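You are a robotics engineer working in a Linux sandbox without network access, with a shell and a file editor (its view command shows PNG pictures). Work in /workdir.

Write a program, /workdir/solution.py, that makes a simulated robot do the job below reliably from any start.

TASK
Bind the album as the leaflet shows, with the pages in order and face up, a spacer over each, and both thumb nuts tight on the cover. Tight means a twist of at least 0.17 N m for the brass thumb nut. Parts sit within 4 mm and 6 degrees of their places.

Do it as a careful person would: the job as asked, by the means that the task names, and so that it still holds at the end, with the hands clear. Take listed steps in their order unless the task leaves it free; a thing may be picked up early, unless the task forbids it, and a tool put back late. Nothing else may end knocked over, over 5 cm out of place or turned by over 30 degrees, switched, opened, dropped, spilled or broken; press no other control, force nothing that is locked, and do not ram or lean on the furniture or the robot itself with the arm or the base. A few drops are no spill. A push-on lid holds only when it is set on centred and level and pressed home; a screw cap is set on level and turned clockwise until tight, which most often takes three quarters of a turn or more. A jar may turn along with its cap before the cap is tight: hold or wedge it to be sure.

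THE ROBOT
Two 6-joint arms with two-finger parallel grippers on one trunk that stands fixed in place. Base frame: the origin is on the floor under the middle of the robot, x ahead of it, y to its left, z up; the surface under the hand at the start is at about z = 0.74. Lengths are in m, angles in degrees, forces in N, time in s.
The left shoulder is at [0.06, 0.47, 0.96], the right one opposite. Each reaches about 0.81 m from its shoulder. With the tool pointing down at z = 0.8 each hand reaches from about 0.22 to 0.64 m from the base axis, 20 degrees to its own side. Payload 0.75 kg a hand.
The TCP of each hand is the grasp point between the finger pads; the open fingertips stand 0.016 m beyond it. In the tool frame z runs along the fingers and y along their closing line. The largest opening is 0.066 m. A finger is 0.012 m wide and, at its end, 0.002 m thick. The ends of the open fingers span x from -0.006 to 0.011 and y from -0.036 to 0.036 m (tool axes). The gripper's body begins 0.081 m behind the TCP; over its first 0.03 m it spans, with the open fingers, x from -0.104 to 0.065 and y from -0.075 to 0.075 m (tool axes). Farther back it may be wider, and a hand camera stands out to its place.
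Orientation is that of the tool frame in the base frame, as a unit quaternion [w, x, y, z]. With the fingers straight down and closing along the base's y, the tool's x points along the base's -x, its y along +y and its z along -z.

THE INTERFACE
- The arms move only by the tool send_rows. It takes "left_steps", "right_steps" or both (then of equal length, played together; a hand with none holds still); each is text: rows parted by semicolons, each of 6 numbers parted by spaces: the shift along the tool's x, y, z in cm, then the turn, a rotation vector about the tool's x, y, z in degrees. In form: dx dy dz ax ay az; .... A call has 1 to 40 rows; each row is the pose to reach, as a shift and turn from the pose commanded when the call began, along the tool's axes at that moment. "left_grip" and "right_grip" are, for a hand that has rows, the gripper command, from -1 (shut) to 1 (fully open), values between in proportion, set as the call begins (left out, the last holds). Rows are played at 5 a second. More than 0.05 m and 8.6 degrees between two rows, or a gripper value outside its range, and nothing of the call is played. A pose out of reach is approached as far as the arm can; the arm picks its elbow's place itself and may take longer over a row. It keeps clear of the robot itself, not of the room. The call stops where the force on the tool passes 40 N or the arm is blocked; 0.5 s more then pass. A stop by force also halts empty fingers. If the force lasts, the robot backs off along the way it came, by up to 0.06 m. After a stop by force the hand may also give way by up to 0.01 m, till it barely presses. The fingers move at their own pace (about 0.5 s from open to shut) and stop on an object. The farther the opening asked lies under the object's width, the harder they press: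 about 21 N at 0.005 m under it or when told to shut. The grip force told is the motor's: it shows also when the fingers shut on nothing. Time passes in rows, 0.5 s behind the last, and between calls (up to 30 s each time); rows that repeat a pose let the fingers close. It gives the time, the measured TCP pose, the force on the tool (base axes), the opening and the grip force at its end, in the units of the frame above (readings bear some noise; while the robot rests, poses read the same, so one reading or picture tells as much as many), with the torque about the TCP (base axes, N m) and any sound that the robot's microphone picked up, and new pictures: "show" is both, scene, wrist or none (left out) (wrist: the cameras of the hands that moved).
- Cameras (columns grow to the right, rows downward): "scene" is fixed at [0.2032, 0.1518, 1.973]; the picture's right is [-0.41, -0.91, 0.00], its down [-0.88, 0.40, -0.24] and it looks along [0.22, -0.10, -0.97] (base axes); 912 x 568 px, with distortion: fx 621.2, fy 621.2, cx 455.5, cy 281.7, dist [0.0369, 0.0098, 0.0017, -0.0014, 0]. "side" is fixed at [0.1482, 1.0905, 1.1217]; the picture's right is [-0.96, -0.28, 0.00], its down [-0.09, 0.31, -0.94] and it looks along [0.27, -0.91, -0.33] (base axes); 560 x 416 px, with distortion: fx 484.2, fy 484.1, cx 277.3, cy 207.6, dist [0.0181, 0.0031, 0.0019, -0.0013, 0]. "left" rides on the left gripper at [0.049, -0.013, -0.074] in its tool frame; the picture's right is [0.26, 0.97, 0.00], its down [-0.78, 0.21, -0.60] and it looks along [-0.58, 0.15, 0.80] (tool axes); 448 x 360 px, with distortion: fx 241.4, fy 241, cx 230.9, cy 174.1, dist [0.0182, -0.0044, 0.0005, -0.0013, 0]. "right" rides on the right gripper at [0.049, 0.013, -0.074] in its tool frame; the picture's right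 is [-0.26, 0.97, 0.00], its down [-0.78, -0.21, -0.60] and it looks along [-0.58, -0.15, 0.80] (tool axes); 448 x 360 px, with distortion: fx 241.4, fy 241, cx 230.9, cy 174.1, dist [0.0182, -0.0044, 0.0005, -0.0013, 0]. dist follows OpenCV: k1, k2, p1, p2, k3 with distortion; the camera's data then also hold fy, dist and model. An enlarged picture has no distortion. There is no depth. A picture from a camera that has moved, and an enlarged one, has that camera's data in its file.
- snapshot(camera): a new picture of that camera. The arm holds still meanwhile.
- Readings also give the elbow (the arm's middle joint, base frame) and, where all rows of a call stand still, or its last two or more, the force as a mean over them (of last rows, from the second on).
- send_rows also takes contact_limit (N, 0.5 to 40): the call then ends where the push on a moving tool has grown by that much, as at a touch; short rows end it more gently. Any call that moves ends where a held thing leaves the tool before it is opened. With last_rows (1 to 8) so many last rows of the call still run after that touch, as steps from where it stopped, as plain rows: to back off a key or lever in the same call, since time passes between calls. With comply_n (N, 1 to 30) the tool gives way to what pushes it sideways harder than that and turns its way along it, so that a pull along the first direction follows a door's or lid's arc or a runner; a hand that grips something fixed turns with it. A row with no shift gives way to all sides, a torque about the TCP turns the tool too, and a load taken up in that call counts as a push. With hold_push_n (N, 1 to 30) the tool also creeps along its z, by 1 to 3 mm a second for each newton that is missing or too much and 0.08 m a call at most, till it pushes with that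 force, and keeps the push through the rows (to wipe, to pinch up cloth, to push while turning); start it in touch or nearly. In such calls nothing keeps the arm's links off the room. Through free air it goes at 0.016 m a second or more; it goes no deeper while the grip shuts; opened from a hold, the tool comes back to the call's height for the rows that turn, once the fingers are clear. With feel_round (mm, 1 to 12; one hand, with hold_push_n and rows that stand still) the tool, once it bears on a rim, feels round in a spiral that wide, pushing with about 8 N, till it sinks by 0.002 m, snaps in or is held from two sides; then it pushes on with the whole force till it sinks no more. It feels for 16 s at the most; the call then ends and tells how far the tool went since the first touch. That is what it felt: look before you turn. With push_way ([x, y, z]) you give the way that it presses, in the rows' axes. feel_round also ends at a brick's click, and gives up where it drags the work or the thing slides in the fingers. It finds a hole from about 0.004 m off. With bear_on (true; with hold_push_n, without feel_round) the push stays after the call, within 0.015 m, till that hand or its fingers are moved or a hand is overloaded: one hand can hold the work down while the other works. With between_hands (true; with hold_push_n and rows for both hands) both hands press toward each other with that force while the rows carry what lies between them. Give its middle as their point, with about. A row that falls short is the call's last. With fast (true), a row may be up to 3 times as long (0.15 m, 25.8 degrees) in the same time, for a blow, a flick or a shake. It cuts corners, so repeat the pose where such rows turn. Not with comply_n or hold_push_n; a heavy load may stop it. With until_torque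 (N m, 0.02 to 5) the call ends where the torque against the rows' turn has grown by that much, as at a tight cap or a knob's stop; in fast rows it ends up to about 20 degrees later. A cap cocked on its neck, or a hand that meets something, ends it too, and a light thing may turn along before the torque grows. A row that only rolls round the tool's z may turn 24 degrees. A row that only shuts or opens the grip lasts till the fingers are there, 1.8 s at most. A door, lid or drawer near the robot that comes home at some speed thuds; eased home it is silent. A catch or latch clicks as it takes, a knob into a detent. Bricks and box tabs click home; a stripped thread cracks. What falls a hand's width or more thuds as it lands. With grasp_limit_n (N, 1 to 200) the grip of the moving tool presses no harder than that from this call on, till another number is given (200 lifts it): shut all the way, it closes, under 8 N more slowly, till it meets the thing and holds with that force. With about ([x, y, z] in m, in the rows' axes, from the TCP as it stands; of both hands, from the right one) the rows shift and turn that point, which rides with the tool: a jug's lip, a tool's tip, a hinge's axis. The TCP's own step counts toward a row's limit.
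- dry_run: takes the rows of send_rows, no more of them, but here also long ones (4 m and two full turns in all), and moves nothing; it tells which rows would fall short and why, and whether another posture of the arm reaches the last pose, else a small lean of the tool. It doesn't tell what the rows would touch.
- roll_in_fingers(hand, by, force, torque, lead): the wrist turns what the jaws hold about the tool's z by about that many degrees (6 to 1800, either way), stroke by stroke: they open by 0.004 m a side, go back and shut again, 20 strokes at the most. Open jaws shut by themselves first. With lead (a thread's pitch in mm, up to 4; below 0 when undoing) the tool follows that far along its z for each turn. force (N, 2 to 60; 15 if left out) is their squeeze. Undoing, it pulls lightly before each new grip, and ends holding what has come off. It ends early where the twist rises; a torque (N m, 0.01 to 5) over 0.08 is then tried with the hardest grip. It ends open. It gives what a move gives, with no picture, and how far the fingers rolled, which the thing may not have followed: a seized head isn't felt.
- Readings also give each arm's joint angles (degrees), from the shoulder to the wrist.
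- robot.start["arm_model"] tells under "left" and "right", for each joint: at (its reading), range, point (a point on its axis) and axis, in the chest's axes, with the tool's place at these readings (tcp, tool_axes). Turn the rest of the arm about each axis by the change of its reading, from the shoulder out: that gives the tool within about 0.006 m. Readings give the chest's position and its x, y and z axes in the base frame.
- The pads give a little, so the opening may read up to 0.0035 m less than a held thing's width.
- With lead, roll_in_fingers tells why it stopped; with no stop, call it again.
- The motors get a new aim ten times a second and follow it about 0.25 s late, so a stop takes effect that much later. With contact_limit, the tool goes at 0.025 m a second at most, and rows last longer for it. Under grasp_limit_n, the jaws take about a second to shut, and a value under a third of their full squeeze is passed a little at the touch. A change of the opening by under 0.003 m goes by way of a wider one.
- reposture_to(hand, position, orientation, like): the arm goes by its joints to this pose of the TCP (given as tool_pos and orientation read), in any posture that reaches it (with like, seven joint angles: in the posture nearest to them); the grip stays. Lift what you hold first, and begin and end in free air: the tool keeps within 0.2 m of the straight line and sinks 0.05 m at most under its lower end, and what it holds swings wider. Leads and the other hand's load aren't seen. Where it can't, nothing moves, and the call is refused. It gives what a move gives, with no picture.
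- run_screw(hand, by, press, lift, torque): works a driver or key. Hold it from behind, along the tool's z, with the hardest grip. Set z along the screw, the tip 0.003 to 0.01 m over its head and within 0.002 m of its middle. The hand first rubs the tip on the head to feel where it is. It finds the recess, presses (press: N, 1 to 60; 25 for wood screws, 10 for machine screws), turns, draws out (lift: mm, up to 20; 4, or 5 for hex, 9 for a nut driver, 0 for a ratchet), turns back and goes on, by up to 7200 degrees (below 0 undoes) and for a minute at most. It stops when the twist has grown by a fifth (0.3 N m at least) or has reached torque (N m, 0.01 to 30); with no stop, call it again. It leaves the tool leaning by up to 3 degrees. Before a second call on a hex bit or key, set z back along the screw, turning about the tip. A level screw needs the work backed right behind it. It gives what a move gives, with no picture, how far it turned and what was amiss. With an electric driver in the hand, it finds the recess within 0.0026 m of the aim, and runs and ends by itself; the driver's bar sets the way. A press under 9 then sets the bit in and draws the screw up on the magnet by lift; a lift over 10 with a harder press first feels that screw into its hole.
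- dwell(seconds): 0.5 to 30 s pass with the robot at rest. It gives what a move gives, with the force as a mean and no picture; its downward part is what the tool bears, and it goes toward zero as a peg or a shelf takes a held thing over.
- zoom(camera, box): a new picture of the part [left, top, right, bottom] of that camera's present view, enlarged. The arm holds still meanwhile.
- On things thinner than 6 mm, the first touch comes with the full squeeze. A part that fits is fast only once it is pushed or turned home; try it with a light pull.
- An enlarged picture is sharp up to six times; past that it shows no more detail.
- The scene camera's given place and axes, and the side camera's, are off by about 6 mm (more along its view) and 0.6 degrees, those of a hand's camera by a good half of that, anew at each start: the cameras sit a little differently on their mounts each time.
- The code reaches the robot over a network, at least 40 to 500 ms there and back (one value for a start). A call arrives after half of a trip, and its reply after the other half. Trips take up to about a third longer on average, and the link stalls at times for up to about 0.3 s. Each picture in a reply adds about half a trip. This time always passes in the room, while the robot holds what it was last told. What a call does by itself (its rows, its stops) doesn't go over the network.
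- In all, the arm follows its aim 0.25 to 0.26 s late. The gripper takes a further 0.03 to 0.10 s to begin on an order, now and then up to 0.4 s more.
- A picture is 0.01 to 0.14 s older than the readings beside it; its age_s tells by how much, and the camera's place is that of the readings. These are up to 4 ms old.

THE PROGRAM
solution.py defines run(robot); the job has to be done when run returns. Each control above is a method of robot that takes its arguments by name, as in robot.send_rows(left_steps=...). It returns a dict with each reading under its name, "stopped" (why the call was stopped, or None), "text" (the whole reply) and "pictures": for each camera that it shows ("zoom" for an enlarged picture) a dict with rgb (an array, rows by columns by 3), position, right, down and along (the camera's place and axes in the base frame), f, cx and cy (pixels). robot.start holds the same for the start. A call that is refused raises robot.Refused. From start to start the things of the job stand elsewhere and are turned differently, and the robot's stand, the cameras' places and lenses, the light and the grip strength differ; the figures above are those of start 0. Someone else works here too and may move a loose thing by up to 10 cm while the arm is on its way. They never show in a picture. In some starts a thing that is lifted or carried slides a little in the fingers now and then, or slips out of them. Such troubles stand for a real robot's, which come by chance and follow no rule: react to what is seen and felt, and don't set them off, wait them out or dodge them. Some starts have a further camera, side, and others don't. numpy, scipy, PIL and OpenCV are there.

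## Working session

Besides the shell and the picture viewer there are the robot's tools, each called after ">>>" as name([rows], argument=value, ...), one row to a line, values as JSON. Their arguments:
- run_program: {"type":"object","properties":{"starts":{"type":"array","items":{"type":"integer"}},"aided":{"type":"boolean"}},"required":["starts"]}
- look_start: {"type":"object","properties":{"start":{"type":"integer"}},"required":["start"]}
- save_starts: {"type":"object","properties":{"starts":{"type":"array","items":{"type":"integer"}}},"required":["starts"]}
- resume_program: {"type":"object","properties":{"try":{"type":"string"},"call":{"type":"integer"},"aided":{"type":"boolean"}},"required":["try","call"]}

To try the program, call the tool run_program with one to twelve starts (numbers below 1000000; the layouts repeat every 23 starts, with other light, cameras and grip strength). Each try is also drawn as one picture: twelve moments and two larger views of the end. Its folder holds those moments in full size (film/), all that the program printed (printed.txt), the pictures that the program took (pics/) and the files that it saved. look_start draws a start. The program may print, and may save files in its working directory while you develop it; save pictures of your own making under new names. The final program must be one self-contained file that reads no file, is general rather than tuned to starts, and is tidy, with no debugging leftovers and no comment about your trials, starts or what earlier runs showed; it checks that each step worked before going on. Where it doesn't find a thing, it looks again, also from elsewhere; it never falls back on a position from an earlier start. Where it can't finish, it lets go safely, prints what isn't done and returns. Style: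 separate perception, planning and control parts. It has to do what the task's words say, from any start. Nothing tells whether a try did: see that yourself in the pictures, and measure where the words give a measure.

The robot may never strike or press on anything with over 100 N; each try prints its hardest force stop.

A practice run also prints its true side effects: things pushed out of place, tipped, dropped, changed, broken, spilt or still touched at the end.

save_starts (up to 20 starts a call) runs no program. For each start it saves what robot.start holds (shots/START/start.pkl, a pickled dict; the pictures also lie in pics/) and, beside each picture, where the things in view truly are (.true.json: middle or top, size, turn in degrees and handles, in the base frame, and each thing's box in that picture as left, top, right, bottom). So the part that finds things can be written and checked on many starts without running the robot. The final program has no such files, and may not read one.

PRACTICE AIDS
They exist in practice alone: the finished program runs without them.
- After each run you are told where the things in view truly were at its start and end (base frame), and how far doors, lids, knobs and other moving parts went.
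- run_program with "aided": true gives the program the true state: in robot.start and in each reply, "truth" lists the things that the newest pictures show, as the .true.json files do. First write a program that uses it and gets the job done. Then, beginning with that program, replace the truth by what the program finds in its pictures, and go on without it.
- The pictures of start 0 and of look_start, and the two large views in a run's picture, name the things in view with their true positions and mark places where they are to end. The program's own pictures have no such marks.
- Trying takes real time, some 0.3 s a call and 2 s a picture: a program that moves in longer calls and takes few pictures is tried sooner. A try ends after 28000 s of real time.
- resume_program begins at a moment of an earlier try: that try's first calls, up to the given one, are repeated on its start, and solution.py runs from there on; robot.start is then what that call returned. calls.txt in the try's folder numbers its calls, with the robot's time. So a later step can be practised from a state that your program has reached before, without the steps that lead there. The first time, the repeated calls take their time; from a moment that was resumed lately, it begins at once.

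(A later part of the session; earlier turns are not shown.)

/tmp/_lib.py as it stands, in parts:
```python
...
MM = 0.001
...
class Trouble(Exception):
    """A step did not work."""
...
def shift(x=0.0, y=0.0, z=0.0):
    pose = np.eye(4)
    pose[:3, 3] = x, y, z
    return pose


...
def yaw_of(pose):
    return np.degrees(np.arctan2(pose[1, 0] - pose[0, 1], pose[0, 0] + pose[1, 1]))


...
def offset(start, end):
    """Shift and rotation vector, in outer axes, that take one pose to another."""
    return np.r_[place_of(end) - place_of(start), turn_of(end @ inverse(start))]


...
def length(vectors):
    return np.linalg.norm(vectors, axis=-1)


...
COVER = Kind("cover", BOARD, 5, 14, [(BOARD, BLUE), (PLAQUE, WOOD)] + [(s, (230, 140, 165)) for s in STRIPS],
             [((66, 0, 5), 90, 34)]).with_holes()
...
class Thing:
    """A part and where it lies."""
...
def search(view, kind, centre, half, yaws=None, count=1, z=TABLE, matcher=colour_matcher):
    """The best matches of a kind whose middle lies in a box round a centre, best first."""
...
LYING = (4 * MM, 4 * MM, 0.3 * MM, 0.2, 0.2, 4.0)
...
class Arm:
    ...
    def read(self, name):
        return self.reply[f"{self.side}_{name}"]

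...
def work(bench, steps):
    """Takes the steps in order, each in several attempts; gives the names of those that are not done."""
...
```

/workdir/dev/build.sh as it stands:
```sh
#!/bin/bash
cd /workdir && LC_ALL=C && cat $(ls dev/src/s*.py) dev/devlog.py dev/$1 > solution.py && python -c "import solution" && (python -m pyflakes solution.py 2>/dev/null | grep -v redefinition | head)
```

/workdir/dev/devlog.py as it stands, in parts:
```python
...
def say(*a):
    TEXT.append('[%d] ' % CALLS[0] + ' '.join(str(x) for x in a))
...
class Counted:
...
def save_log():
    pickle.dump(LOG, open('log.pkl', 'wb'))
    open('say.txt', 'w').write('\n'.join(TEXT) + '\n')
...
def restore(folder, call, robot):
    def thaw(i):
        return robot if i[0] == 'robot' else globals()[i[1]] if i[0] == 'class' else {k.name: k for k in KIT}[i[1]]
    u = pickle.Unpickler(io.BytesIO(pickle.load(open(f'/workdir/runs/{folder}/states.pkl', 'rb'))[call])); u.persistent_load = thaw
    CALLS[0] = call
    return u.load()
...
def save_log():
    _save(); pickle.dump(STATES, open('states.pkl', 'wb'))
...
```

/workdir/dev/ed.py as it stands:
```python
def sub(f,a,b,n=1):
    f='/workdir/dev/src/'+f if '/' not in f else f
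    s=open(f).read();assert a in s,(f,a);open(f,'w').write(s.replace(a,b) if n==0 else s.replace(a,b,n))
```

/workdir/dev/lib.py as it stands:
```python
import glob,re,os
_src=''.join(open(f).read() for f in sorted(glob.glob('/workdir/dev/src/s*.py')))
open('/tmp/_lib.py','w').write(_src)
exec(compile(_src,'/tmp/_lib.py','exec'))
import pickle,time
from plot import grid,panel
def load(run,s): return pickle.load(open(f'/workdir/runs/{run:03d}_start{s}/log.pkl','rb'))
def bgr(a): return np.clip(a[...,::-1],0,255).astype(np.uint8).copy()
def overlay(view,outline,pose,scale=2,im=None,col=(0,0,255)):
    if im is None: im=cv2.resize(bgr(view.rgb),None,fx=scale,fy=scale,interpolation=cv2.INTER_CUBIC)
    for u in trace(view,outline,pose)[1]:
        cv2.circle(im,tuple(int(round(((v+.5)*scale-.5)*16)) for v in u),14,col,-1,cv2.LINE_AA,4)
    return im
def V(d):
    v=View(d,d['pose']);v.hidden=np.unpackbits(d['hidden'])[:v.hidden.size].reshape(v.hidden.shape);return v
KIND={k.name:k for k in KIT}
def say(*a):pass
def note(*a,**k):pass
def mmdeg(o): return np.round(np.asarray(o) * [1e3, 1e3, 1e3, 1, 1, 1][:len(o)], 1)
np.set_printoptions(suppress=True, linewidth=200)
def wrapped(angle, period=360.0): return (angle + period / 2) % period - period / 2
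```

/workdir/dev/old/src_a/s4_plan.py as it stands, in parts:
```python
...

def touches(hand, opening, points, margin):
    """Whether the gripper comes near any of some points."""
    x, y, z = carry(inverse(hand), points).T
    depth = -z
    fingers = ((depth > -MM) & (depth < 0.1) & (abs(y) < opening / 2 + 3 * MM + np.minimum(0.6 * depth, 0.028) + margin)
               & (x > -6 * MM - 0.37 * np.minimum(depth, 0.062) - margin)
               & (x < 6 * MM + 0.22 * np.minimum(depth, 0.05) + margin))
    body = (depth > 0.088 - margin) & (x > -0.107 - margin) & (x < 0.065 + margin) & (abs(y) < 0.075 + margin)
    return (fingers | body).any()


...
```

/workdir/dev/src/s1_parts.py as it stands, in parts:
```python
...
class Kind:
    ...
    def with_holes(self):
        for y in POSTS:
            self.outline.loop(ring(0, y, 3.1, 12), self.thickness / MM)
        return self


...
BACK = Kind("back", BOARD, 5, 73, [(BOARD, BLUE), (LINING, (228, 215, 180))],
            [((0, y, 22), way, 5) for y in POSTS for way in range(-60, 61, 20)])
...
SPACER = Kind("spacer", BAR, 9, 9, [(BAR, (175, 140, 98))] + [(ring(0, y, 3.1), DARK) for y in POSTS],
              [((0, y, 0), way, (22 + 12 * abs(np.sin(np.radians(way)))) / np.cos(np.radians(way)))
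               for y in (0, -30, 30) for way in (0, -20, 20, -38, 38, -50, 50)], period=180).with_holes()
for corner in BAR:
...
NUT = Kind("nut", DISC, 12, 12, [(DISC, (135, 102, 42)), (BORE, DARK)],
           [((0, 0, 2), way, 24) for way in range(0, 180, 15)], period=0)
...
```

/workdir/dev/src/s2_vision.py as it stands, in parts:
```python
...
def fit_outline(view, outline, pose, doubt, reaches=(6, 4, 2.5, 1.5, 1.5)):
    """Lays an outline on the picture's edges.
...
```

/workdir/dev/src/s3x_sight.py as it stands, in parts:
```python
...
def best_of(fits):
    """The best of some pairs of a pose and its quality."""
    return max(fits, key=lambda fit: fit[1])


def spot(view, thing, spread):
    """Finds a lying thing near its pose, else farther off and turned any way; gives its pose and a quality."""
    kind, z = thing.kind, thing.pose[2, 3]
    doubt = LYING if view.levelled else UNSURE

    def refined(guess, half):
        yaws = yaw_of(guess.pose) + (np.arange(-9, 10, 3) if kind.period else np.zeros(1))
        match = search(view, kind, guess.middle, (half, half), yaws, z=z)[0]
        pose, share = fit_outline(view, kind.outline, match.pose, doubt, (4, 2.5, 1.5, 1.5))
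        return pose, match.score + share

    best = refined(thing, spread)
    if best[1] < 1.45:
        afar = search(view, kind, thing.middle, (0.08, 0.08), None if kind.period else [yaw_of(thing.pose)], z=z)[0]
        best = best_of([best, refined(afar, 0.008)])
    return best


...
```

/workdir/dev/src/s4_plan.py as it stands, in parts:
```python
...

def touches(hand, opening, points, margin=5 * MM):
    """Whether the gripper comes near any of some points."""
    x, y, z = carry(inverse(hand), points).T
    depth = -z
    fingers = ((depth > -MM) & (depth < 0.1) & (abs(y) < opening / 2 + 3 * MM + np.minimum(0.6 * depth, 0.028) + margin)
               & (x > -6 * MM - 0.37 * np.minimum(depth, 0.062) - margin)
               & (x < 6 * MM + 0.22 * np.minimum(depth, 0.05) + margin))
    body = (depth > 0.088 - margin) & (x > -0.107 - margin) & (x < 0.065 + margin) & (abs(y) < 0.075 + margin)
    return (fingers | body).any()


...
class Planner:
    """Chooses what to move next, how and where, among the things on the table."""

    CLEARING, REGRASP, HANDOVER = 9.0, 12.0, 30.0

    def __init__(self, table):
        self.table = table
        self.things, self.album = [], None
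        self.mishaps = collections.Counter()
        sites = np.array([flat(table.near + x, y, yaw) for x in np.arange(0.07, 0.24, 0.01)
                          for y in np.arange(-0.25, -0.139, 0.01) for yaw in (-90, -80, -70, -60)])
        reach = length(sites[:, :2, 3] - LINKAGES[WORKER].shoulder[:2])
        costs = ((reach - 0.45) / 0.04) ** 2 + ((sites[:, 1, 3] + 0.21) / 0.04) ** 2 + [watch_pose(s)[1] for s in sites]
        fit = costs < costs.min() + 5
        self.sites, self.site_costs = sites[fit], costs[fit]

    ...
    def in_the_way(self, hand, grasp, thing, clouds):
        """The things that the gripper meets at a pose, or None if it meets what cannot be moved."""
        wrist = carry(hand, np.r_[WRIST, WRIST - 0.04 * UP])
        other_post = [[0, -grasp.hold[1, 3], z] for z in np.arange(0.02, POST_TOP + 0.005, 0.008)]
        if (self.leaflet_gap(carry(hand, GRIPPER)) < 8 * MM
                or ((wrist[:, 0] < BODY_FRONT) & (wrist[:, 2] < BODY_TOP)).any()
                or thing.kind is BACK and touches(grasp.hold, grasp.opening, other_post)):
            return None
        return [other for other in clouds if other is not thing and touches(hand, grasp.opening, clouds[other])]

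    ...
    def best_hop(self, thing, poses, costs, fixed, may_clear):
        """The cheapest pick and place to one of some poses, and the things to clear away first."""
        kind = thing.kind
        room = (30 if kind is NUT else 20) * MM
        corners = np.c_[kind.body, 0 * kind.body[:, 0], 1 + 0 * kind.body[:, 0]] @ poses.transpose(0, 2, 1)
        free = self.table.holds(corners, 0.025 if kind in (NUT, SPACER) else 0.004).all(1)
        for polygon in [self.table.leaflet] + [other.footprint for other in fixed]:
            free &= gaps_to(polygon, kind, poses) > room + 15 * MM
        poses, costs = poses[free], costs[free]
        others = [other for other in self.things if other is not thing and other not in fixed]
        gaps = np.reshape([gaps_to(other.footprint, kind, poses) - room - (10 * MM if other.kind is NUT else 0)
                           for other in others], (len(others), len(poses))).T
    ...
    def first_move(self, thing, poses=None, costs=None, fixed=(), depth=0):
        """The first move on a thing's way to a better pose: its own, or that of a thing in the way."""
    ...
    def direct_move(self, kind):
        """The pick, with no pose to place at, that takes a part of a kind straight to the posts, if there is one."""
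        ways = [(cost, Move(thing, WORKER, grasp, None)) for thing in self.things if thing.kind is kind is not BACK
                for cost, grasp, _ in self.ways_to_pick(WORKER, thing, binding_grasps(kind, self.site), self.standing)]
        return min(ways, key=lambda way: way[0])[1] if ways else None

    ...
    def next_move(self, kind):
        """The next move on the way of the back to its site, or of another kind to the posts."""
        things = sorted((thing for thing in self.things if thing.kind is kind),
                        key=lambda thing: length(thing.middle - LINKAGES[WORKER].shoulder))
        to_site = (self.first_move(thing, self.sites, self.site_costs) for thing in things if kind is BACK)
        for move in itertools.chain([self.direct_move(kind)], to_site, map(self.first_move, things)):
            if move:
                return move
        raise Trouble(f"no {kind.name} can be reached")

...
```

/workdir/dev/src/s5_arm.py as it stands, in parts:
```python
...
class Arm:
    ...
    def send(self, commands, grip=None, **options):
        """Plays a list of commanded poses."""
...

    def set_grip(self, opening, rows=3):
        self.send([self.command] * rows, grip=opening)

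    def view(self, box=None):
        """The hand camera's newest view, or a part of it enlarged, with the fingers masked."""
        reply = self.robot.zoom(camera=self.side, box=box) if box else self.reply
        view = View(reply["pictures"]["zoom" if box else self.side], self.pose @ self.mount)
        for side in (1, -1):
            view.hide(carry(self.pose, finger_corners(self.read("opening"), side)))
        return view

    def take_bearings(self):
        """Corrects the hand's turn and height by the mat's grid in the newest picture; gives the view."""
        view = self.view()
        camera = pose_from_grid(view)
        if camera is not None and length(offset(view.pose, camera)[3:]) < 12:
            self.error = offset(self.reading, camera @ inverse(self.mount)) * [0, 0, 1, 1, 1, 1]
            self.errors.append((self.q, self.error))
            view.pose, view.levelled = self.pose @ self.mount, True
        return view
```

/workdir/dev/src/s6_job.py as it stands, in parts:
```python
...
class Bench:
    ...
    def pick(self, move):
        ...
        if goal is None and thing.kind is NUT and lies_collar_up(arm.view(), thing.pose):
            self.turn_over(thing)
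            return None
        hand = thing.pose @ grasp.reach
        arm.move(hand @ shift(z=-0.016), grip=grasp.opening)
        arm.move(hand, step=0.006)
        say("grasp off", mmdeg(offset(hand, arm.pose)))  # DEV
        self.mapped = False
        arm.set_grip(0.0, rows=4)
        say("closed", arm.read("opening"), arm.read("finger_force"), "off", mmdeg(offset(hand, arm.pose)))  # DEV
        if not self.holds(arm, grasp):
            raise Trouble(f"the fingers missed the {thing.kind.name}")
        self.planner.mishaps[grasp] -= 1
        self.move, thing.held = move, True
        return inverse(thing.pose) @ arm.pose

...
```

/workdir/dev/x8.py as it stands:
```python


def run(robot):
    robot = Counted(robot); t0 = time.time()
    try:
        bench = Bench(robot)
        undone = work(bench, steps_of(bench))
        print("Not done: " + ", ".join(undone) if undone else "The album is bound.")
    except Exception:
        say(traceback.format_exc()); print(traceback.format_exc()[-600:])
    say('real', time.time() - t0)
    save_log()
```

```bash
cd /workdir/dev; grep -h "look" ../runs/04[1-8]_start*/say.txt | grep "grid True" | sed 's/.*err \[//; s/\]//' | awk '{print int($1+100.5)-100}' | sort -n | uniq -c | tr '\n' ';'; echo; cat > i3.py <<'E'
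from lib import *
import sys
def spot2(view, thing, spread):
    kind, z = thing.kind, thing.pose[2, 3]
    doubt = LYING
    def refined(guess, half, matcher):
        yaws = yaw_of(guess.pose) + (np.arange(-9, 10, 3) if kind.period else np.zeros(1))
        match = search(view, kind, guess.middle, (half, half), yaws, z=z, matcher=matcher)[0]
        pose, share = fit_outline(view, kind.outline, match.pose, doubt, (4, 2.5, 1.5, 1.5))
        return pose, match.score, share
    return [refined(thing,spread,m) for m in (colour_matcher,edge_matcher)]
for run,s,calls in ((48,128,(168,174,243,468,469,470,471,100,101)),(44,59,(145,146)),(43,57,(505,)),(48,125,(10,241)),(41,13,(163,164))):
    n=0
    for tag,d in load(run,s):
        if tag=='call': n+=1;continue
        if tag=='look' and n in calls:
            v=V(d['view']);v.levelled=True;t=Thing(KIND[d['kind']],d['before'])
            print(run,s,n,d['kind'],[(mmdeg(offset(t.pose,p))[[0,1,5]],round(a,2),round(b,2)) for p,a,b in spot2(v,t,.03)])
            # absent: look 6 cm aside
            for dx,dy in ((.09,0),(0,.09),(-.09,0),(0,-.09)):
                t2=Thing(t.kind,shift(dx,dy)@t.pose)
                print('      aside',[(round(a+b,2)) for p,a,b in spot2(v,t2,.03)],end='')
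            print()
E
python i3.py; sed -n 1,242p src/s2_vision.py
```

```text
      1 -16;      8 -7;      9 -6;     17 -5;     45 -4;     97 -3;    243 -2;    563 -1;    737 0;    345 1;    131 2;     87 3;     65 4;     25 5;      8 6;      9 7;      1 8;      1 13;
48 128 100 spacer [(array([ 6.9, -0.5, -0.1]), np.float64(0.87), np.float64(0.99)), (array([ 6.9, -0.5, -0.1]), np.float64(0.79), np.float64(0.99))]
      aside [np.float64(0.78), np.float64(0.51)]      aside [np.float64(0.85), np.float64(0.31)]      aside [np.float64(1.29), np.float64(1.16)]      aside [np.float64(0.54), np.float64(0.58)]
48 128 101 spacer [(array([ 0.2,  0.6, -0. ]), np.float64(0.85), np.float64(1.0)), (array([ 0.2,  0.6, -0. ]), np.float64(0.82), np.float64(1.0))]
      aside [np.float64(0.7), np.float64(0.46)]      aside [np.float64(0.64), np.float64(0.62)]      aside [np.float64(1.29), np.float64(1.18)]      aside [np.float64(0.33), np.float64(0.5)]
48 128 168 spacer [(array([5.1, 2.9, 2.9]), np.float64(0.45), np.float64(0.57)), (array([7. , 3.1, 0.1]), np.float64(0.54), np.float64(0.82))]
      aside [np.float64(0.23), np.float64(0.51)]      aside [np.float64(0.64), np.float64(0.95)]      aside [np.float64(0.68), np.float64(0.6)]      aside [np.float64(0.66), np.float64(1.0)]
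48 128 174 spacer [(array([ 5.9, 27.8,  2.9]), np.float64(0.37), np.float64(0.43)), (array([ 7.2,  2.8, -0.1]), np.float64(0.56), np.float64(0.68))]
      aside [np.float64(0.22), np.float64(0.57)]      aside [np.float64(0.85), np.float64(0.71)]      aside [np.float64(0.76), np.float64(0.64)]      aside [np.float64(0.64), np.float64(0.92)]
48 128 243 purple page [(array([-0.5, -0.6,  0.3]), np.float64(0.8), np.float64(0.54)), (array([-0.5, -0.6,  0.3]), np.float64(0.41), np.float64(0.54))]
      aside [np.float64(0.52), np.float64(0.56)]      aside [np.float64(0.5), np.float64(0.05)]      aside [np.float64(0.49), np.float64(0.39)]      aside [np.float64(0.52), np.float64(0.0)]
48 128 468 spacer [(array([-1.2, -1.8,  0.1]), np.float64(0.69), np.float64(1.0)), (array([-1.2, -1.8,  0.1]), np.float64(0.62), np.float64(1.0))]
      aside [np.float64(0.25), np.float64(0.31)]      aside [np.float64(1.01), np.float64(0.84)]      aside [np.float64(0.46), np.float64(0.56)]      aside [np.float64(1.03), np.float64(1.06)]
48 128 469 spacer [(array([ 6.9, 15.8, -0. ]), np.float64(0.58), np.float64(0.86)), (array([ 6.9, 15.8, -0. ]), np.float64(0.58), np.float64(0.86))]
      aside [np.float64(0.51), np.float64(0.54)]      aside [np.float64(1.01), np.float64(0.92)]      aside [np.float64(0.4), np.float64(0.44)]      aside [np.float64(0.89), np.float64(0.67)]
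48 128 470 spacer [(array([ -5.7, -13.9,   0.1]), np.float64(0.66), np.float64(1.0)), (array([ -5.7, -13.9,   0.1]), np.float64(0.67), np.float64(1.0))]
      aside [np.float64(0.47), np.float64(0.22)]      aside [np.float64(0.82), np.float64(0.47)]      aside [np.float64(0.44), np.float64(0.5)]      aside [np.float64(1.24), np.float64(1.11)]
48 128 471 spacer [(array([ 0. , -0.1, -0.1]), np.float64(0.63), np.float64(0.94)), (array([ 0. , -0.1, -0.1]), np.float64(0.63), np.float64(0.94))]
      aside [np.float64(0.34), np.float64(0.18)]      aside [np.float64(1.06), np.float64(0.92)]      aside [np.float64(0.36), np.float64(0.41)]      aside [np.float64(1.17), np.float64(1.03)]
44 59 145 spacer [(array([ 0.4,  2. , -0.2]), np.float64(0.48), np.float64(0.89)), (array([ 0.4,  2. , -0.2]), np.float64(0.59), np.float64(0.89))]
      aside [np.float64(0.65), np.float64(0.78)]      aside [np.float64(0.79), np.float64(1.09)]      aside [np.float64(0.77), np.float64(0.7)]      aside [np.float64(0.84), np.float64(0.88)]
44 59 146 spacer [(array([ 0.5,  0.8, -0.1]), np.float64(0.42), np.float64(0.89)), (array([ 0.5,  0.8, -0.1]), np.float64(0.65), np.float64(0.89))]
      aside [np.float64(0.3), np.float64(0.48)]      aside [np.float64(1.0), np.float64(1.0)]      aside [np.float64(0.98), np.float64(0.89)]      aside [np.float64(0.84), np.float64(0.78)]
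43 57 505 spacer [(array([11.1,  6.6,  0.3]), np.float64(0.28), np.float64(0.27)), (array([4.8, 6.6, 7.1]), np.float64(0.25), np.float64(0.13))]
      aside [np.float64(0.44), np.float64(0.32)]      aside [np.float64(0.45), np.float64(0.66)]      aside [np.float64(0.58), np.float64(0.37)]      aside [np.float64(0.48), np.float64(0.4)]
48 125 10 spacer [(array([-29.8, -31.6,  -7.7]), np.float64(0.09), np.float64(0.36)), (array([-29.8, -31.6,  -7.7]), np.float64(-0.17), np.float64(0.36))]
      aside [np.float64(0.0), np.float64(0.63)]      aside [np.float64(0.53), np.float64(0.6)]      aside [np.float64(0.53), np.float64(0.31)]      aside [np.float64(1.48), np.float64(1.35)]
48 125 241 spacer [(array([-0.7,  0.4, -0. ]), np.float64(0.7), np.float64(0.58)), (array([-0.7,  0.4, -0. ]), np.float64(0.55), np.float64(0.58))]
      aside [np.float64(0.58), np.float64(0.45)]      aside [np.float64(0.62), np.float64(0.33)]      aside [np.float64(0.7), np.float64(0.36)]      aside [np.float64(0.57), np.float64(0.27)]
41 13 163 spacer [(array([  3.7, -12.1,  -0. ]), np.float64(0.64), np.float64(0.98)), (array([  3.7, -12.1,  -0. ]), np.float64(0.54), np.float64(0.98))]
      aside [np.float64(0.38), np.float64(0.32)]      aside [np.float64(0.69), np.float64(0.57)]      aside [np.float64(0.59), np.float64(0.75)]      aside [np.float64(0.99), np.float64(0.8)]
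41 13 164 spacer [(array([1.3, 2.5, 0. ]), np.float64(0.64), np.float64(0.98)), (array([1.3, 2.5, 0. ]), np.float64(0.54), np.float64(0.98))]
      aside [np.float64(0.54), np.float64(0.25)]      aside [np.float64(1.06), np.float64(0.87)]      aside [np.float64(0.65), np.float64(0.68)]      aside [np.float64(1.0), np.float64(0.73)]


# =============================================================================
# Perception: cameras and the mat's grid
# =============================================================================

GRID = 0.0254


class View:
    """One picture, with its lens and the camera's pose."""

    def __init__(self, picture, pose=None):
        self.rgb = picture["rgb"].astype(np.float32)
        self.focal = np.array([picture["f"], picture.get("fy", picture["f"])])
        self.centre = np.array([picture["cx"], picture["cy"]])
        self.dist = np.array(picture.get("dist", np.zeros(5)), float)
        self.size = np.array(self.rgb.shape[1::-1])
        self.pose = pose
        if pose is None:
            left, _, right = np.linalg.svd(np.c_[picture["right"], picture["down"], picture["along"]])
            self.pose = shift(*picture["position"])
            self.pose[:3, :3] = left @ right
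        self.hidden = np.zeros(self.rgb.shape[:2], np.uint8)
        self.blocks = []
        self.levelled = False

    @property
    def eye(self):
        return place_of(self.pose)

    def project(self, points):
        local = (np.asarray(points) - self.eye) @ self.pose[:3, :3]
        x, y = (np.clip(local[..., i] / np.maximum(local[..., 2], 1e-3), -2, 2) for i in (0, 1))
        k1, k2, p1, p2, _ = self.dist
        r2 = x * x + y * y
        scale = 1 + k1 * r2 + k2 * r2 * r2
        return self.centre + self.focal * np.stack([x * scale + 2 * p1 * x * y + p2 * (r2 + 2 * x * x),
                                                    y * scale + 2 * p2 * x * y + p1 * (r2 + 2 * y * y)], -1)

    def rays(self, pixels):
        """Lines of sight in the camera's own axes."""
        normal = ((np.asarray(pixels, float) - self.centre) / self.focal).reshape(-1, 1, 2)
        straight = cv2.undistortPoints(normal, np.eye(3), self.dist).reshape(-1, 2)
        return np.c_[straight, np.ones(len(straight))]

    def sees(self, pixels, margin=2):
        inside = ((pixels >= margin) & (pixels <= self.size - 1 - margin)).all(-1)
        at = np.clip(np.round(pixels), 0, self.size - 1).astype(int)
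        return inside & (self.hidden[at[..., 1], at[..., 0]] == 0)

    def hide(self, points):
        """Marks the outline of some points as blocked from view."""
        cv2.fillConvexPoly(self.hidden, cv2.convexHull(self.project(points).astype(np.int32)), 1)

    def behind_blocks(self, points):
        """Which points lie behind one of the blocks, boxes given as (pose, corner, corner) in mm."""
        behind = np.zeros(len(points), bool)
        for pose, *corners in self.blocks:
            start = carry(inverse(pose), points)
            way = carry(inverse(pose), self.eye) - start
            crossings = (np.array(corners)[:, None] * MM - start) / np.where(abs(way) < 1e-9, 1e-9, way)
            behind |= np.maximum(crossings.min(0).max(1), 0) < crossings.max(0).min(1)
        return behind

    def from_above(self, centre, half, pitch, z):
        """A level plane seen from above (columns along x), and what of it is in sight."""
        xs, ys = (np.arange(-n, n + 1) * pitch for n in np.ceil(np.asarray(half) / pitch))
        x, y = np.meshgrid(centre[0] + xs, centre[1] + ys)
        pixels = self.project(np.stack([x, y, np.full_like(x, z)], -1)).astype(np.float32)
        blur = max(0.3, 0.4 * pitch * self.focal[0] / length(self.eye - [*centre[:2], z]))
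        image = cv2.remap(cv2.GaussianBlur(self.rgb, (0, 0), blur), pixels, None, cv2.INTER_LINEAR)
        return image, self.sees(pixels), np.array([x[0, 0], y[0, 0]])


def sample(image, pixels):
    return map_coordinates(image, [pixels[..., 1], pixels[..., 0]], order=1, mode="nearest")


def peak_offset(before, at, after):
    return np.clip(0.5 * (before - after) / np.minimum(before - 2 * at + after, -1e-9), -1, 1)


def thin_lines(view):
    """Pixels, normals and strengths of faint bright lines on a plain grey ground."""
    grey = view.rgb.mean(2)
    level = np.log(grey + 8)
    y, x = np.mgrid[-10:11, -10:11]
    angles = np.arange(16) * np.pi / 16
    responses = []
    for angle in angles:
        across = (x * np.cos(angle) + y * np.sin(angle)) / 1.1
        bell = np.exp(-across ** 2 / 2 - (y * np.cos(angle) - x * np.sin(angle)) ** 2 / 32)
        kernel = (1 - across ** 2) * bell
        kernel -= bell * kernel.sum() / bell.sum()
        responses.append(cv2.filter2D(level, -1, (2 * kernel / abs(kernel).sum()).astype(np.float32)))
    responses = np.array(responses)
    best = responses.max(0)
    smooth = cv2.GaussianBlur(level, (0, 0), 1.0)
    colour = cv2.GaussianBlur(view.rgb, (0, 0), 1.5)
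    window = np.ones((9, 9))
    plain = ((np.ptp(colour, axis=2) < 0.3 * (colour.max(2) + 8)) & (grey < 170) & (view.hidden == 0)
             & (cv2.dilate(smooth, window) - cv2.erode(smooth, window) < 0.42))
    plain[:5] = plain[-5:] = plain[:, :5] = plain[:, -5:] = False
    noise = 1.48 * np.median(abs(responses[::4][:, plain])) if plain.any() else 1.0
    rows, columns = np.nonzero(plain & (best > max(3.2 * noise, 0.012)))
    index, strength = responses[:, rows, columns].argmax(0), best[rows, columns]
    angle = (index + peak_offset(responses[index - 1, rows, columns], strength,
                                 responses[(index + 1) % 16, rows, columns])) * np.pi / 16
    pixels, normals = np.c_[columns, rows], np.c_[np.cos(angle), np.sin(angle)]
    before, after = sample(best, pixels - normals), sample(best, pixels + normals)
    step = abs(sample(smooth, pixels - 3 * normals) - sample(smooth, pixels + 3 * normals))
    keep = (strength > before) & (strength > after) & (step < 1.2 * strength)
    pixels = pixels + normals * peak_offset(before, strength, after)[:, None]
    return pixels[keep], normals[keep], np.minimum(strength[keep], 0.08)


def pose_from_grid(view):
    """The camera's true turn and height from the mat's grid, or None if too little shows."""
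    pixels, normals, weight = thin_lines(view)
    if len(pixels) < 200:
        return None
    rays = view.rays(pixels)
    axes = view.pose[:3, :3]
    steep = unit(rays) @ axes[2] < -0.3
    rays, normals, weight = rays[steep], normals[steep], weight[steep]
    planes = unit(np.cross(rays, np.c_[-normals[:, 1], normals[:, 0], 0 * weight]))
    for spread in np.repeat([0.15, 0.1, 0.06, 0.04, 0.04], 3):
        turned = planes @ axes.T
        across = (abs(turned[:, 0]) <= abs(turned[:, 1])).astype(int)
        along = np.eye(3)[1 - across]
        miss = (turned * along).sum(1)
        step = solve(np.cross(turned, along), -miss, weight / (1 + (miss / spread) ** 2) ** 2, 1e-3)
        axes = turn(*np.degrees(step))[:3, :3] @ axes
    good = abs(miss) < 0.12
    rays, across, weight = rays[good], across[good], weight[good]
    sight, normal = rays @ axes.T, np.eye(3)[across]
    slope = -(sight * normal).sum(1) / sight[:, 2]
    spots = sight[:, :2] / sight[:, 2:] * (view.eye[2] - TABLE)
    away = length(spots - np.median(spots[sight[:, 2] <= np.median(sight[:, 2])], axis=0))
    near = weight / (1 + (away / 0.15) ** 4)
    heights = view.eye[2] - TABLE + np.arange(-0.02, 0.02, 0.0005)
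    comb = (near * np.exp(2j * np.pi * np.outer(heights, slope) / GRID)) @ normal[:, :2]
    best = abs(comb).sum(1).argmax()
    eye = np.r_[-np.angle(comb[best]) / (2 * np.pi) * GRID, heights[best]]
    for spread, extent in np.repeat([(3, 0.15), (2, 0.2), (1.5, 0.3), (1, 0.5), (0.6, 1), (0.5, 1)], 2, axis=0):
        sight = rays @ axes.T
        ahead = (sight * normal).sum(1)
        line = np.round((eye[across] - ahead * eye[2] / sight[:, 2]) / GRID) * GRID
        plane = normal * eye[2] + np.outer(line - eye[across], UP)
        scale = view.focal[0] / length((plane @ axes)[:, :2])
        miss = (plane * sight).sum(1) * scale
        slopes = np.c_[np.cross(sight, plane), -sight[:, 2:] * normal[:, :2], ahead] * scale[:, None]
        step = solve(slopes, -miss, weight / (1 + (away / extent) ** 4) / (1 + (miss / spread) ** 2) ** 2, 1.0)
        axes, eye = turn(*np.degrees(step[:3]))[:3, :3] @ axes, eye + step[3:]
    close = abs(miss) < 0.6
    view.grid_info = (int(close.sum()), round(close.mean(), 2), np.bincount(across[close], minlength=2))  # DEV
    if close.mean() < 0.5 or np.bincount(across[close], minlength=2).min() < 60:
        return None
    pose = shift(*view.eye[:2], TABLE + eye[2])
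    pose[:3, :3] = axes
    return pose


def solve(slopes, values, weights, damping):
    """Weighted least squares."""
    normal = slopes.T @ (slopes * weights[:, None]) + damping * np.eye(slopes.shape[1])
    return np.linalg.solve(normal, slopes.T @ (weights * values))


# =============================================================================
# Perception: fitting outlines to edges
# =============================================================================

def trace(view, outline, pose):
    """The outline's points in sight: places, pixels and normals in the picture."""
    points, tangents, facing = outline.seen_from(carry(inverse(pose), view.eye))
    points, tangents = carry(pose, points), tangents @ pose[:3, :3].T
    pixels = view.project(points)
    along = unit(view.project(points + 0.1 * MM * tangents) - pixels)
    keep = facing & view.sees(pixels) & ~view.behind_blocks(points)
    return points[keep], pixels[keep], np.c_[along[:, 1], -along[:, 0]][keep]


def edge_profiles(image, pixels, normals, steps):
    """How fast the colour changes along each normal, and how distinct that is, from 0 to 1."""
    tangents = np.c_[-normals[:, 1], normals[:, 0]]
    reach = np.r_[steps[0] - (steps[1] - steps[0]), steps, steps[-1] + (steps[1] - steps[0])]
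    lines = pixels[:, None] + normals[:, None] * reach[:, None]
    colour = sum(cv2.remap(image, (lines + side * tangents[:, None]).astype(np.float32), None,
                           cv2.INTER_CUBIC, borderMode=cv2.BORDER_REPLICATE) for side in (-1.5, 0, 1.5)) / 3
    change = length(colour[:, 2:] - colour[:, :-2]) / (2 * (steps[1] - steps[0]))
    return change, change / (change + 0.04 * (colour[:, 1:-1].mean(2) + 40))


def seek_outline(view, outline, pose, reach):
    """Shifts an outline, by up to three reaches along x, y and z, to where it meets most edges."""
    points, pixels, normals = trace(view, outline, pose)
    if len(points) < 12:
        return pose
    slopes = np.stack([((view.project(points + way * MM) - pixels) * normals).sum(1) / MM for way in np.eye(3)])
    pitch = 1.5 / abs(slopes).max(1)
    shifts = np.stack(np.meshgrid(*(step * np.arange(-(far // step), far // step + 1)
                                    for far, step in zip(reach, pitch))), -1).reshape(-1, 3)
    limit = int(np.dot(reach, abs(slopes)).max()) + 2
    _, sharp = edge_profiles(cv2.GaussianBlur(view.rgb, (0, 0), 1.2), pixels, normals, np.arange(-limit, limit + 1.0))
    score = sum(profile[np.round(shifts @ slope).astype(int) + limit] for profile, slope in zip(sharp, slopes.T))
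    return shift(*shifts[(score / len(points) - 0.03 * (length(shifts) / max(reach)) ** 2).argmax()]) @ pose


def fit_outline(view, outline, pose, doubt, reaches=(6, 4, 2.5, 1.5, 1.5)):
    """Lays an outline on the picture's edges.

    doubt is how far the pose given may be off (three shifts, three turns, in its own axes).
    Gives the pose and the share of the outline that lies on an edge.
    """
    image = cv2.GaussianBlur(view.rgb, (0, 0), 0.8)
    start, doubt, share = pose, np.asarray(doubt, float), 0.0
    for reach in reaches:
        points, pixels, normals = trace(view, outline, pose)
        if len(points) < 12:
            return start, 0.0
        steps = np.arange(-2 * reach, 2 * reach + 0.1, 0.5)
        change, sharp = edge_profiles(image, pixels, normals, steps)
        peaks = np.zeros_like(sharp)
        peaks[:, 1:-1] = sharp[:, 1:-1] * (change[:, 1:-1] >= np.maximum(change[:, :-2], change[:, 2:]))
        at = np.clip((peaks ** 2 * np.exp(-(steps / reach) ** 2 / 2)).argmax(1), 1, len(steps) - 2)
        each = np.arange(len(at))
        found = steps[at] + 0.5 * peak_offset(change[each, at - 1], change[each, at], change[each, at + 1])
        strength = peaks[each, at]
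        local = carry(inverse(pose), points)
        slopes = np.stack([((view.project(carry(nudged(pose, 1e-3 * way), local)) - pixels)
                            * normals).sum(1) * 1e3 for way in np.diag(doubt)], 1)
        rows, pull = np.r_[slopes, np.eye(6)], offset(np.eye(4), inverse(pose) @ start) / doubt
        miss = found
        for spread in (2 * reach, reach, reach / 2, reach / 3):
            weight = 2 * strength ** 2 / (1 + (miss / spread) ** 2) ** 2
            step = solve(rows, np.r_[found, pull], np.r_[weight, np.ones(6)], 0.0)
            miss = found - slopes @ step
        pose = nudged(pose, step * doubt)
        share = np.mean((abs(miss) < 1.0) & (strength > 0.3))
    return pose, share
```

```bash
cd /workdir/dev; cp -r src old/src_048; (time python simplan.py > /tmp/plan_before.txt) 2>&1 | grep real; cat > /tmp/e.py <<'E'
import sys; sys.path.insert(0,'/workdir/dev')
from ed import sub
sub('s3x_sight.py','''    def refined(guess, half):
        yaws = yaw_of(guess.pose) + (np.arange(-9, 10, 3) if kind.period else np.zeros(1))
        match = search(view, kind, guess.middle, (half, half), yaws, z=z)[0]''','''    def refined(guess, half, matcher=colour_matcher):
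        yaws = yaw_of(guess.pose) + (np.arange(-9, 10, 3) if kind.period else np.zeros(1))
        match = search(view, kind, guess.middle, (half, half), yaws, z=z, matcher=matcher)[0]''')
sub('s3x_sight.py','best_of([best, refined(afar, 0.008)])','best_of([best, refined(thing, spread, edge_matcher), refined(afar, 0.008)])')
sub('s5_arm.py','''        if camera is not None and length(offset(view.pose, camera)[3:]) < 12:''','''        if camera is not None and (abs(offset(view.pose, camera)) < [1, 1, 12 * MM, 10, 10, 10]).all():''')
sub('s5_arm.py','''    def set_grip(self, opening, rows=3):
        self.send([self.command] * rows, grip=opening)
''','''    def set_grip(self, opening, rows=3):
        self.send([self.command] * rows, grip=opening)

    def shut_gently(self):
        """Lets the fingers turn what they meet into line, without the force to squeeze it out, and then grips."""
        try:
            self.send([self.command], grip=0.0, grasp_limit_n=4)
        finally:
            self.send([self.command] * 3, grip=0.0, grasp_limit_n=200)
''')
sub('s6_job.py','''        arm.set_grip(0.0, rows=4)
''','''        if grasp.rough:
            arm.shut_gently()
        else:
            arm.set_grip(0.0, rows=4)
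''')
sub('s1_parts.py','''              [((0, y, 0), way, (22 + 12 * abs(np.sin(np.radians(way)))) / np.cos(np.radians(way)))
               for y in (0, -30, 30) for way in (0, -20, 20, -38, 38, -50, 50)], period=180).with_holes()''',
'''              [((0, end * (31 - abs(way) / 5), 0), way,
                (22 + 12 * abs(np.sin(np.radians(way)))) / np.cos(np.radians(way)))
               for end in (0, -1, 1) for way in (0, -20, 20, -38, 38, -50, 50)], period=180).with_holes()''')
sub('s4_plan.py','def touches(hand, opening, points, margin=5 * MM):','def touches(hand, opening, points, margin):')
sub('s4_plan.py','''    CLEARING, REGRASP, HANDOVER = 9.0, 12.0, 30.0
''','''    CLEARING, REGRASP, HANDOVER = 9.0, 12.0, 30.0
    ROOMY, TIGHT = 5 * MM, (0.0, -5 * MM)
''')
sub('s4_plan.py','''        self.mishaps = collections.Counter()
''','''        self.mishaps = collections.Counter()
        self.margin = self.ROOMY
''')
sub('s4_plan.py','touches(grasp.hold, grasp.opening, other_post)):','touches(grasp.hold, grasp.opening, other_post, self.ROOMY)):')
sub('s4_plan.py','''        return [other for other in clouds if other is not thing and touches(hand, grasp.opening, clouds[other])]''',
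'''        return [other for other, cloud in clouds.items()
                if other is not thing and touches(hand, grasp.opening, cloud, self.margin)]''')
sub('s4_plan.py','room = (30 if kind is NUT else 20) * MM','room = (30 if kind in (NUT, BACK) else 20) * MM')
sub('s4_plan.py','''        to_site = (self.first_move(thing, self.sites, self.site_costs) for thing in things if kind is BACK)
        for move in itertools.chain([self.direct_move(kind)], to_site, map(self.first_move, things)):
            if move:
                return move
        raise Trouble(f"no {kind.name} can be reached")''','''        for self.margin in (self.ROOMY, *self.TIGHT):
            to_site = (self.first_move(thing, self.sites, self.site_costs) for thing in things if kind is BACK)
            for move in itertools.chain([self.direct_move(kind)], to_site, map(self.first_move, things)):
                if move:
                    self.margin = self.ROOMY
                    return move
        self.margin = self.ROOMY
        raise Trouble(f"no {kind.name} can be reached")''')
E
python /tmp/e.py; (time python simplan.py > /tmp/plan_after.txt) 2>&1 | grep real; paste -d'\n' /tmp/plan_before.txt /tmp/plan_after.txt | cut -c1-220
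```

```text
real	3m4.719s
real	2m20.255s
0 [0.28 0.73] (0.36, -0.2, -90) 7s 9 cov:r bac:r-40 | spa:r gre:r ora:l + + + + pur:l + + yel:l + +10 pin:l-10 + +10 + + nut:l +
0 [0.28 0.73] (0.36, -0.2, -90) 7s 9 cov:r bac:r-40 | spa:r gre:r ora:l + + + + pur:l + + yel:l + +10 pin:l-10 + +10 + + nut:l +
1 [0.23 0.6 ] (0.38, -0.19, -60) 5s 8 gre:r spa:r bac:r33 | ora:l +10 + + + pur:l +10 + yel:l +-10 + pin:l +-10 + + + nut:r-10 +
1 [0.23 0.6 ] (0.46, -0.25, -60) 6s 9 spa:r spa:r spa:r bac:r33 | ora:l +10 + + + pur:l +-10 + yel:l +-10 + pin:l +-10 + + + nut:r-10 +
2 [0.22 0.66] (0.35, -0.15, -90) 5s 8 gre:r bac:r-18 | ora:l + + + + pur:l + + yel:l + + pin:l + spa:r-18!22 + + + nut:l-10 +
2 [0.22 0.66] (0.33, -0.14, -90) 3s 8 gre:r bac:r-18 | ora:l + + + + pur:l + + yel:l + + pin:l-10 + spa:r-18!22 + + + nut:l-10 +
3 [0.23 0.67] (0.37, -0.18, -90) 5s 8 gre:r bac:r-33 | ora:l10 +10 + + + pur:l-18 + + yel:l-10 + + pin:l-10 + +-10 + nut:l10 + nut:l +
3 [0.23 0.67] (0.35, -0.18, -90) 3s 8 gre:r bac:r-33 | ora:l10 +10 + + + pur:l-18 + + yel:l-10 + + pin:l-10 + +-10 + nut:l10 + nut:l +
4 [0.28 0.71] (0.4, -0.25, -70) 6s 11 cov:r bac:r-26 | ora:l +-10 + + + pur:l + spa:r-18 + yel:l + spa:r-18 + pin:l + spa:l-10 + + nut:r-18 + nut:l-18 +
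4 [0.28 0.71] (0.39, -0.2, -60) 5s 12 gre:r cov:r bac:r-26 | ora:l + + + + pur:l + spa:r-18 + yel:l + spa:r-18 + pin:l + spa:l-10 + + nut:r-18 + nut:l-18 +
5 [0.33 0.72] (0.4, -0.18, -90) 7s 10 gre:r bac:r | nut:r ora:l +10 + + + pur:l +-10 spa:r26!37 + yel:l +-10 spa:r26 + pin:l-18 +-10 spa:r33!27 + + + +
5 [0.33 0.72] (0.39, -0.18, -90) 5s 10 gre:r bac:r | nut:r ora:l +10 + + + pur:l +-10 spa:r26!37 + yel:l +-10 spa:r26 + pin:l-18 +-10 spa:r33!27 + + + +
6 [0.19 0.6 ] (0.42, -0.24, -90) 9s 11 bac:l spa:r bac:r10 | gre:r ora:l + + + + pur:l + + yel:l10 + + pin:l + spa:r-18 + cov:r26 + + nut:l-10 +
6 [0.19 0.6 ] (0.42, -0.25, -90) 5s 11 bac:l spa:r bac:r10 | gre:r ora:l + + + + pur:l + + yel:l10 + + pin:l + spa:r-18 + cov:r26 + + nut:l-10 +
7 [0.23 0.67] (0.33, -0.17, -90) 4s 6 gre:r bac:r | ora:l +-10 + + + pur:l +-10 + yel:l +-10 + pin:l +-10 + + + +
7 [0.23 0.67] (0.32, -0.15, -90) 3s 6 gre:r bac:r | ora:l +-10 + + + pur:l +-10 + yel:l +-10 + pin:l +-10 + + + +
8 [0.23 0.63] (0.37, -0.19, -90) 8s 12 bac:l cov:r bac:r18 | gre:r ora:l + + + + pur:l-10 + + yel:l10 + +-10 pin:l + spa:l spa:r10!27 + + nut:l10 + nut:l +
8 [0.23 0.63] (0.35, -0.19, -90) 6s 12 gre:r bac:l cov:r bac:r | ora:l + + + + pur:l-10 + + yel:l10 + +-10 pin:l + spa:l spa:r!27 + + nut:l10 + nut:l +
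9 [0.33 0.77] (0.41, -0.2, -90) 8s 11 gre:r cov:r bac:r-18 | nut:r-10 ora:l +10 + + + pur:l-10 +10 spa:r26!22 + yel:l-10 +-10 spa:r26!22 + pin:l-18 +-10 spa:r33!22 + + + +
9 [0.33 0.77] (0.41, -0.2, -90) 6s 11 gre:r cov:r bac:r-18 | nut:r-10 ora:l +10 + + + pur:l-10 +10 spa:r26!22 + yel:l18 +10 spa:r26!22 + pin:l-33 + spa:r33!22 + + + +
10 [0.27 0.71] (0.48, -0.23, -60) 6s 9 spa:r bac:r-18 | spa:r-10 ora:l +-10 + + + pur:l +10 + yel:l +-10 spa:r-10 + pin:l-10 +10 spa:r26!27 + + + +
10 [0.27 0.71] (0.49, -0.25, -70) 4s 9 spa:r bac:r-18 | spa:r-10 ora:l +10 + + + pur:l +-10 + yel:l +10 spa:r-10 + pin:l-10 +-10 spa:r26!27 + + + +
11 [0.28 0.71] (0.35, -0.18, -90) 8s 11 gre:r bac:l-18 cov:r bac:r | ora:l + + + +-10 pur:l + +-10 yel:l + +10 pin:l + spa:r-18 + + nut:l + nut:l +
11 [0.28 0.71] (0.35, -0.18, -90) 5s 11 gre:r bac:l-18 cov:r bac:r | ora:l + + + +-10 pur:l + +-10 yel:l + +10 pin:l + spa:r-18 + + nut:l + nut:l +
12 [0.28 0.7 ] (0.37, -0.2, -60) 6s 8 gre:r bac:r-26 | nut:r ora:l-10 + + + + pur:l-10 + + yel:l-10 + +-10 pin:l-10 + + + + nut:l +
12 [0.28 0.7 ] (0.36, -0.2, -60) 4s 8 gre:r bac:r-26 | nut:r ora:l-10 + + + + pur:l-10 + + yel:l-10 + +-10 pin:l-10 + + + + nut:l +
13 [0.23 0.68] (0.42, -0.2, -80) 10s 14 gre:r bac:l spa:r bac:r | ora:l + + + spa:r26!37 + pur:l + spa:r-18!22 + yel:l + spa:r-18!22 + pin:l + spa:l-18!22 + + nut:l + nut:l +
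13 [0.23 0.68] (0.43, -0.2, -80) 7s 14 gre:r bac:l spa:r bac:r | ora:l + + + spa:r26!37 + pur:l + spa:r-18!22 + yel:l + spa:r-18!22 + pin:l + spa:l-18!22 + + nut:l + nut:l +
14 [0.27 0.75] (0.38, -0.19, -90) 6s 8 gre:r bac:r | ora:l-10 + + + + pur:l-18 + +-10 yel:l18 + spa:r-18 + pin:l-10 + spa:r33!22 + + + +
14 [0.27 0.75] (0.37, -0.18, -90) 4s 8 gre:r bac:r | ora:l-10 + + + + pur:l-10 + +-10 yel:l10 +10 spa:r-18 + pin:l-10 + spa:r33!22 + + + +
15 [0.28 0.72] (0.49, -0.23, -60) 6s 11 spa:r spa:r bac:r-46 | ora:l +-10 + + + pur:l + + yel:l + spa:r33!48 + pin:l + spa:l-40!48 + + nut:r-33 + nut:l-18 +
15 [0.28 0.72] (0.51, -0.23, -60) 5s 11 spa:r spa:r bac:r-46 | ora:l +-10 + + + pur:l + + yel:l + spa:r33!48 + pin:l + spa:l-40!48 + + nut:r-33 + nut:l-18 +
16 [0.23 0.63] (0.45, -0.22, -90) 7s 10 spa:r bac:r-40 | gre:r ora:l10 + + + + pur:l-10 + +-10 yel:l + spa:r33!37 + pin:l + spa:l + + + nut:l +
16 [0.23 0.63] (0.36, -0.23, -90) 5s 10 cov:r bac:r-40 | gre:r-10 ora:l10 + + +-10 + pur:l-10 + +-10 yel:l + spa:r33!37 + pin:l + spa:l + + + nut:l +
17 [0.23 0.7 ] (0.4, -0.19, -90) 9s 11 gre:r bac:l-10 cov:r bac:r | ora:l + + + + pur:l-10 + + yel:l-10 + spa:r-40!48 + pin:l-10 + spa:l + + + nut:l +
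17 [0.23 0.7 ] (0.4, -0.19, -90) 6s 11 gre:r bac:l cov:r bac:r | ora:l + + + + pur:l + + yel:l-10 + spa:r-40!48 + pin:l-10 + spa:l + + + nut:l +
18 [0.19 0.66] (0.38, -0.19, -90) 5s 7 gre:r bac:r-18 | ora:l + + + + pur:l-18 + + yel:l +10 + pin:l + spa:r-40!48 + + + +
18 [0.19 0.66] (0.37, -0.17, -90) 4s 7 gre:r bac:r-18 | ora:l + + + + pur:l-18 + + yel:l + + pin:l + spa:r-40!48 + + + +
19 [0.23 0.64] (0.45, -0.23, -70) 7s 8 spa:r spa:r bac:r-18 | nut:r-10 ora:l + + + + pur:l + + yel:l + +-10 pin:l + +10 + + +
19 [0.23 0.64] (0.47, -0.23, -70) 5s 8 spa:r spa:r bac:r-18 | nut:r-10 ora:l + + + + pur:l + + yel:l + +-10 pin:l + +10 + + +
20 [0.23 0.67] (0.44, -0.21, -70) 8s 10 bac:l18 spa:r spa:r bac:r-10 | ora:l +10 + + + pur:l + + yel:l + +-10 pin:l + spa:r-18!22 + + + nut:l +
20 [0.23 0.67] (0.45, -0.21, -70) 6s 11 bac:l18 spa:r spa:r bac:r-10 | ora:l +10 + + + pur:l + + yel:l + spa:r!22 + pin:l + spa:r-18!22 + + + nut:l +
21 [0.19 0.59] (0.36, -0.25, -90) 8s 11 gre:r10 bac:l cov:r bac:r | ora:l + + + + pur:l + + yel:l18 +10 + pin:l + +10 + nut:l nut:l10 + nut:l-18 +
21 [0.19 0.59] (0.38, -0.19, -90) 8s 13 gre:r10 bac:l spa:r gre:r33 cov:r bac:r | ora:l + + gre:l + + pur:l + + yel:l18 +10 + pin:l + +10 + nut:l + nut:l-18 +
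22 [0.24 0.65] (0.41, -0.22, -80) 7s 9 spa:r cov:r bac:r-26 | nut:r ora:l + + + + pur:l + + yel:l + + pin:l + spa:r-26!27 + + + +
22 [0.24 0.65] (0.4, -0.24, -80) 5s 9 spa:r cov:r bac:r-26 | nut:r ora:l + + + + pur:l + + yel:l + + pin:l + spa:r26!27 + + + +
```

```bash
cd /workdir/dev; cat > /tmp/e.py <<'E'
import sys; sys.path.insert(0,'/workdir/dev')
from ed import sub
sub('s4_plan.py','room = (30 if kind in (NUT, BACK) else 20) * MM','room = (30 if kind is NUT else 20) * MM')
sub('s4_plan.py','''        for self.margin in (self.ROOMY, *self.TIGHT):
            to_site = (self.first_move(thing, self.sites, self.site_costs) for thing in things if kind is BACK)
            for move in itertools.chain([self.direct_move(kind)], to_site, map(self.first_move, things)):
                if move:
                    self.margin = self.ROOMY
                    return move
        self.margin = self.ROOMY
        raise Trouble(f"no {kind.name} can be reached")''','''        try:
            for margin in self.MARGINS:
                self.margin = margin
                to_site = (self.first_move(thing, self.sites, self.site_costs) for thing in things if kind is BACK)
                for move in itertools.chain([self.direct_move(kind)], to_site, map(self.first_move, things)):
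                    if move:
                        return move
        finally:
            self.margin = self.MARGINS[0]
        raise Trouble(f"no {kind.name} can be reached")''')
sub('s4_plan.py','    ROOMY, TIGHT = 5 * MM, (0.0, -5 * MM)\n','    MARGINS = 5 * MM, 0.0, -5 * MM\n')
sub('s4_plan.py','self.margin = self.ROOMY','self.margin = self.MARGINS[0]')
sub('s4_plan.py','other_post, self.ROOMY)','other_post, self.MARGINS[0])')
sub('s4_plan.py','''or of another kind to the posts."""''','''or of another kind to the posts; a tight one at need."""''')
E
python /tmp/e.py; cat > i1.py <<'E'
from lib import *
exec(open('/workdir/dev/devlog.py').read())
bench,steps=restore('048_start131',383,None)
P=bench.planner;P.margin=P.MARGINS[0]
m=P.next_move(COVER);print(m.side,m.grasp.tilt,m.pose)
E
python i1.py; cat > x10.py <<'E'


def run(robot):
    robot = Counted(robot); t0 = time.time()
    try:
        bench, steps = restore('048_start131', 383, robot); bench.planner.margin = Planner.MARGINS[0]
        print(work(bench, steps))
    except Exception:
        say(traceback.format_exc()); print(traceback.format_exc()[-600:])
    say('real', time.time() - t0)
    save_log()
E
./build.sh x8.py; python -c "
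for l in (13,15,16,17,18): print(l,[l+23*k for k in range(6,10)])"
```

```text
right 0 None
13 [151, 174, 197, 220]
15 [153, 176, 199, 222]
16 [154, 177, 200, 223]
17 [155, 178, 201, 224]
18 [156, 179, 202, 225]
```

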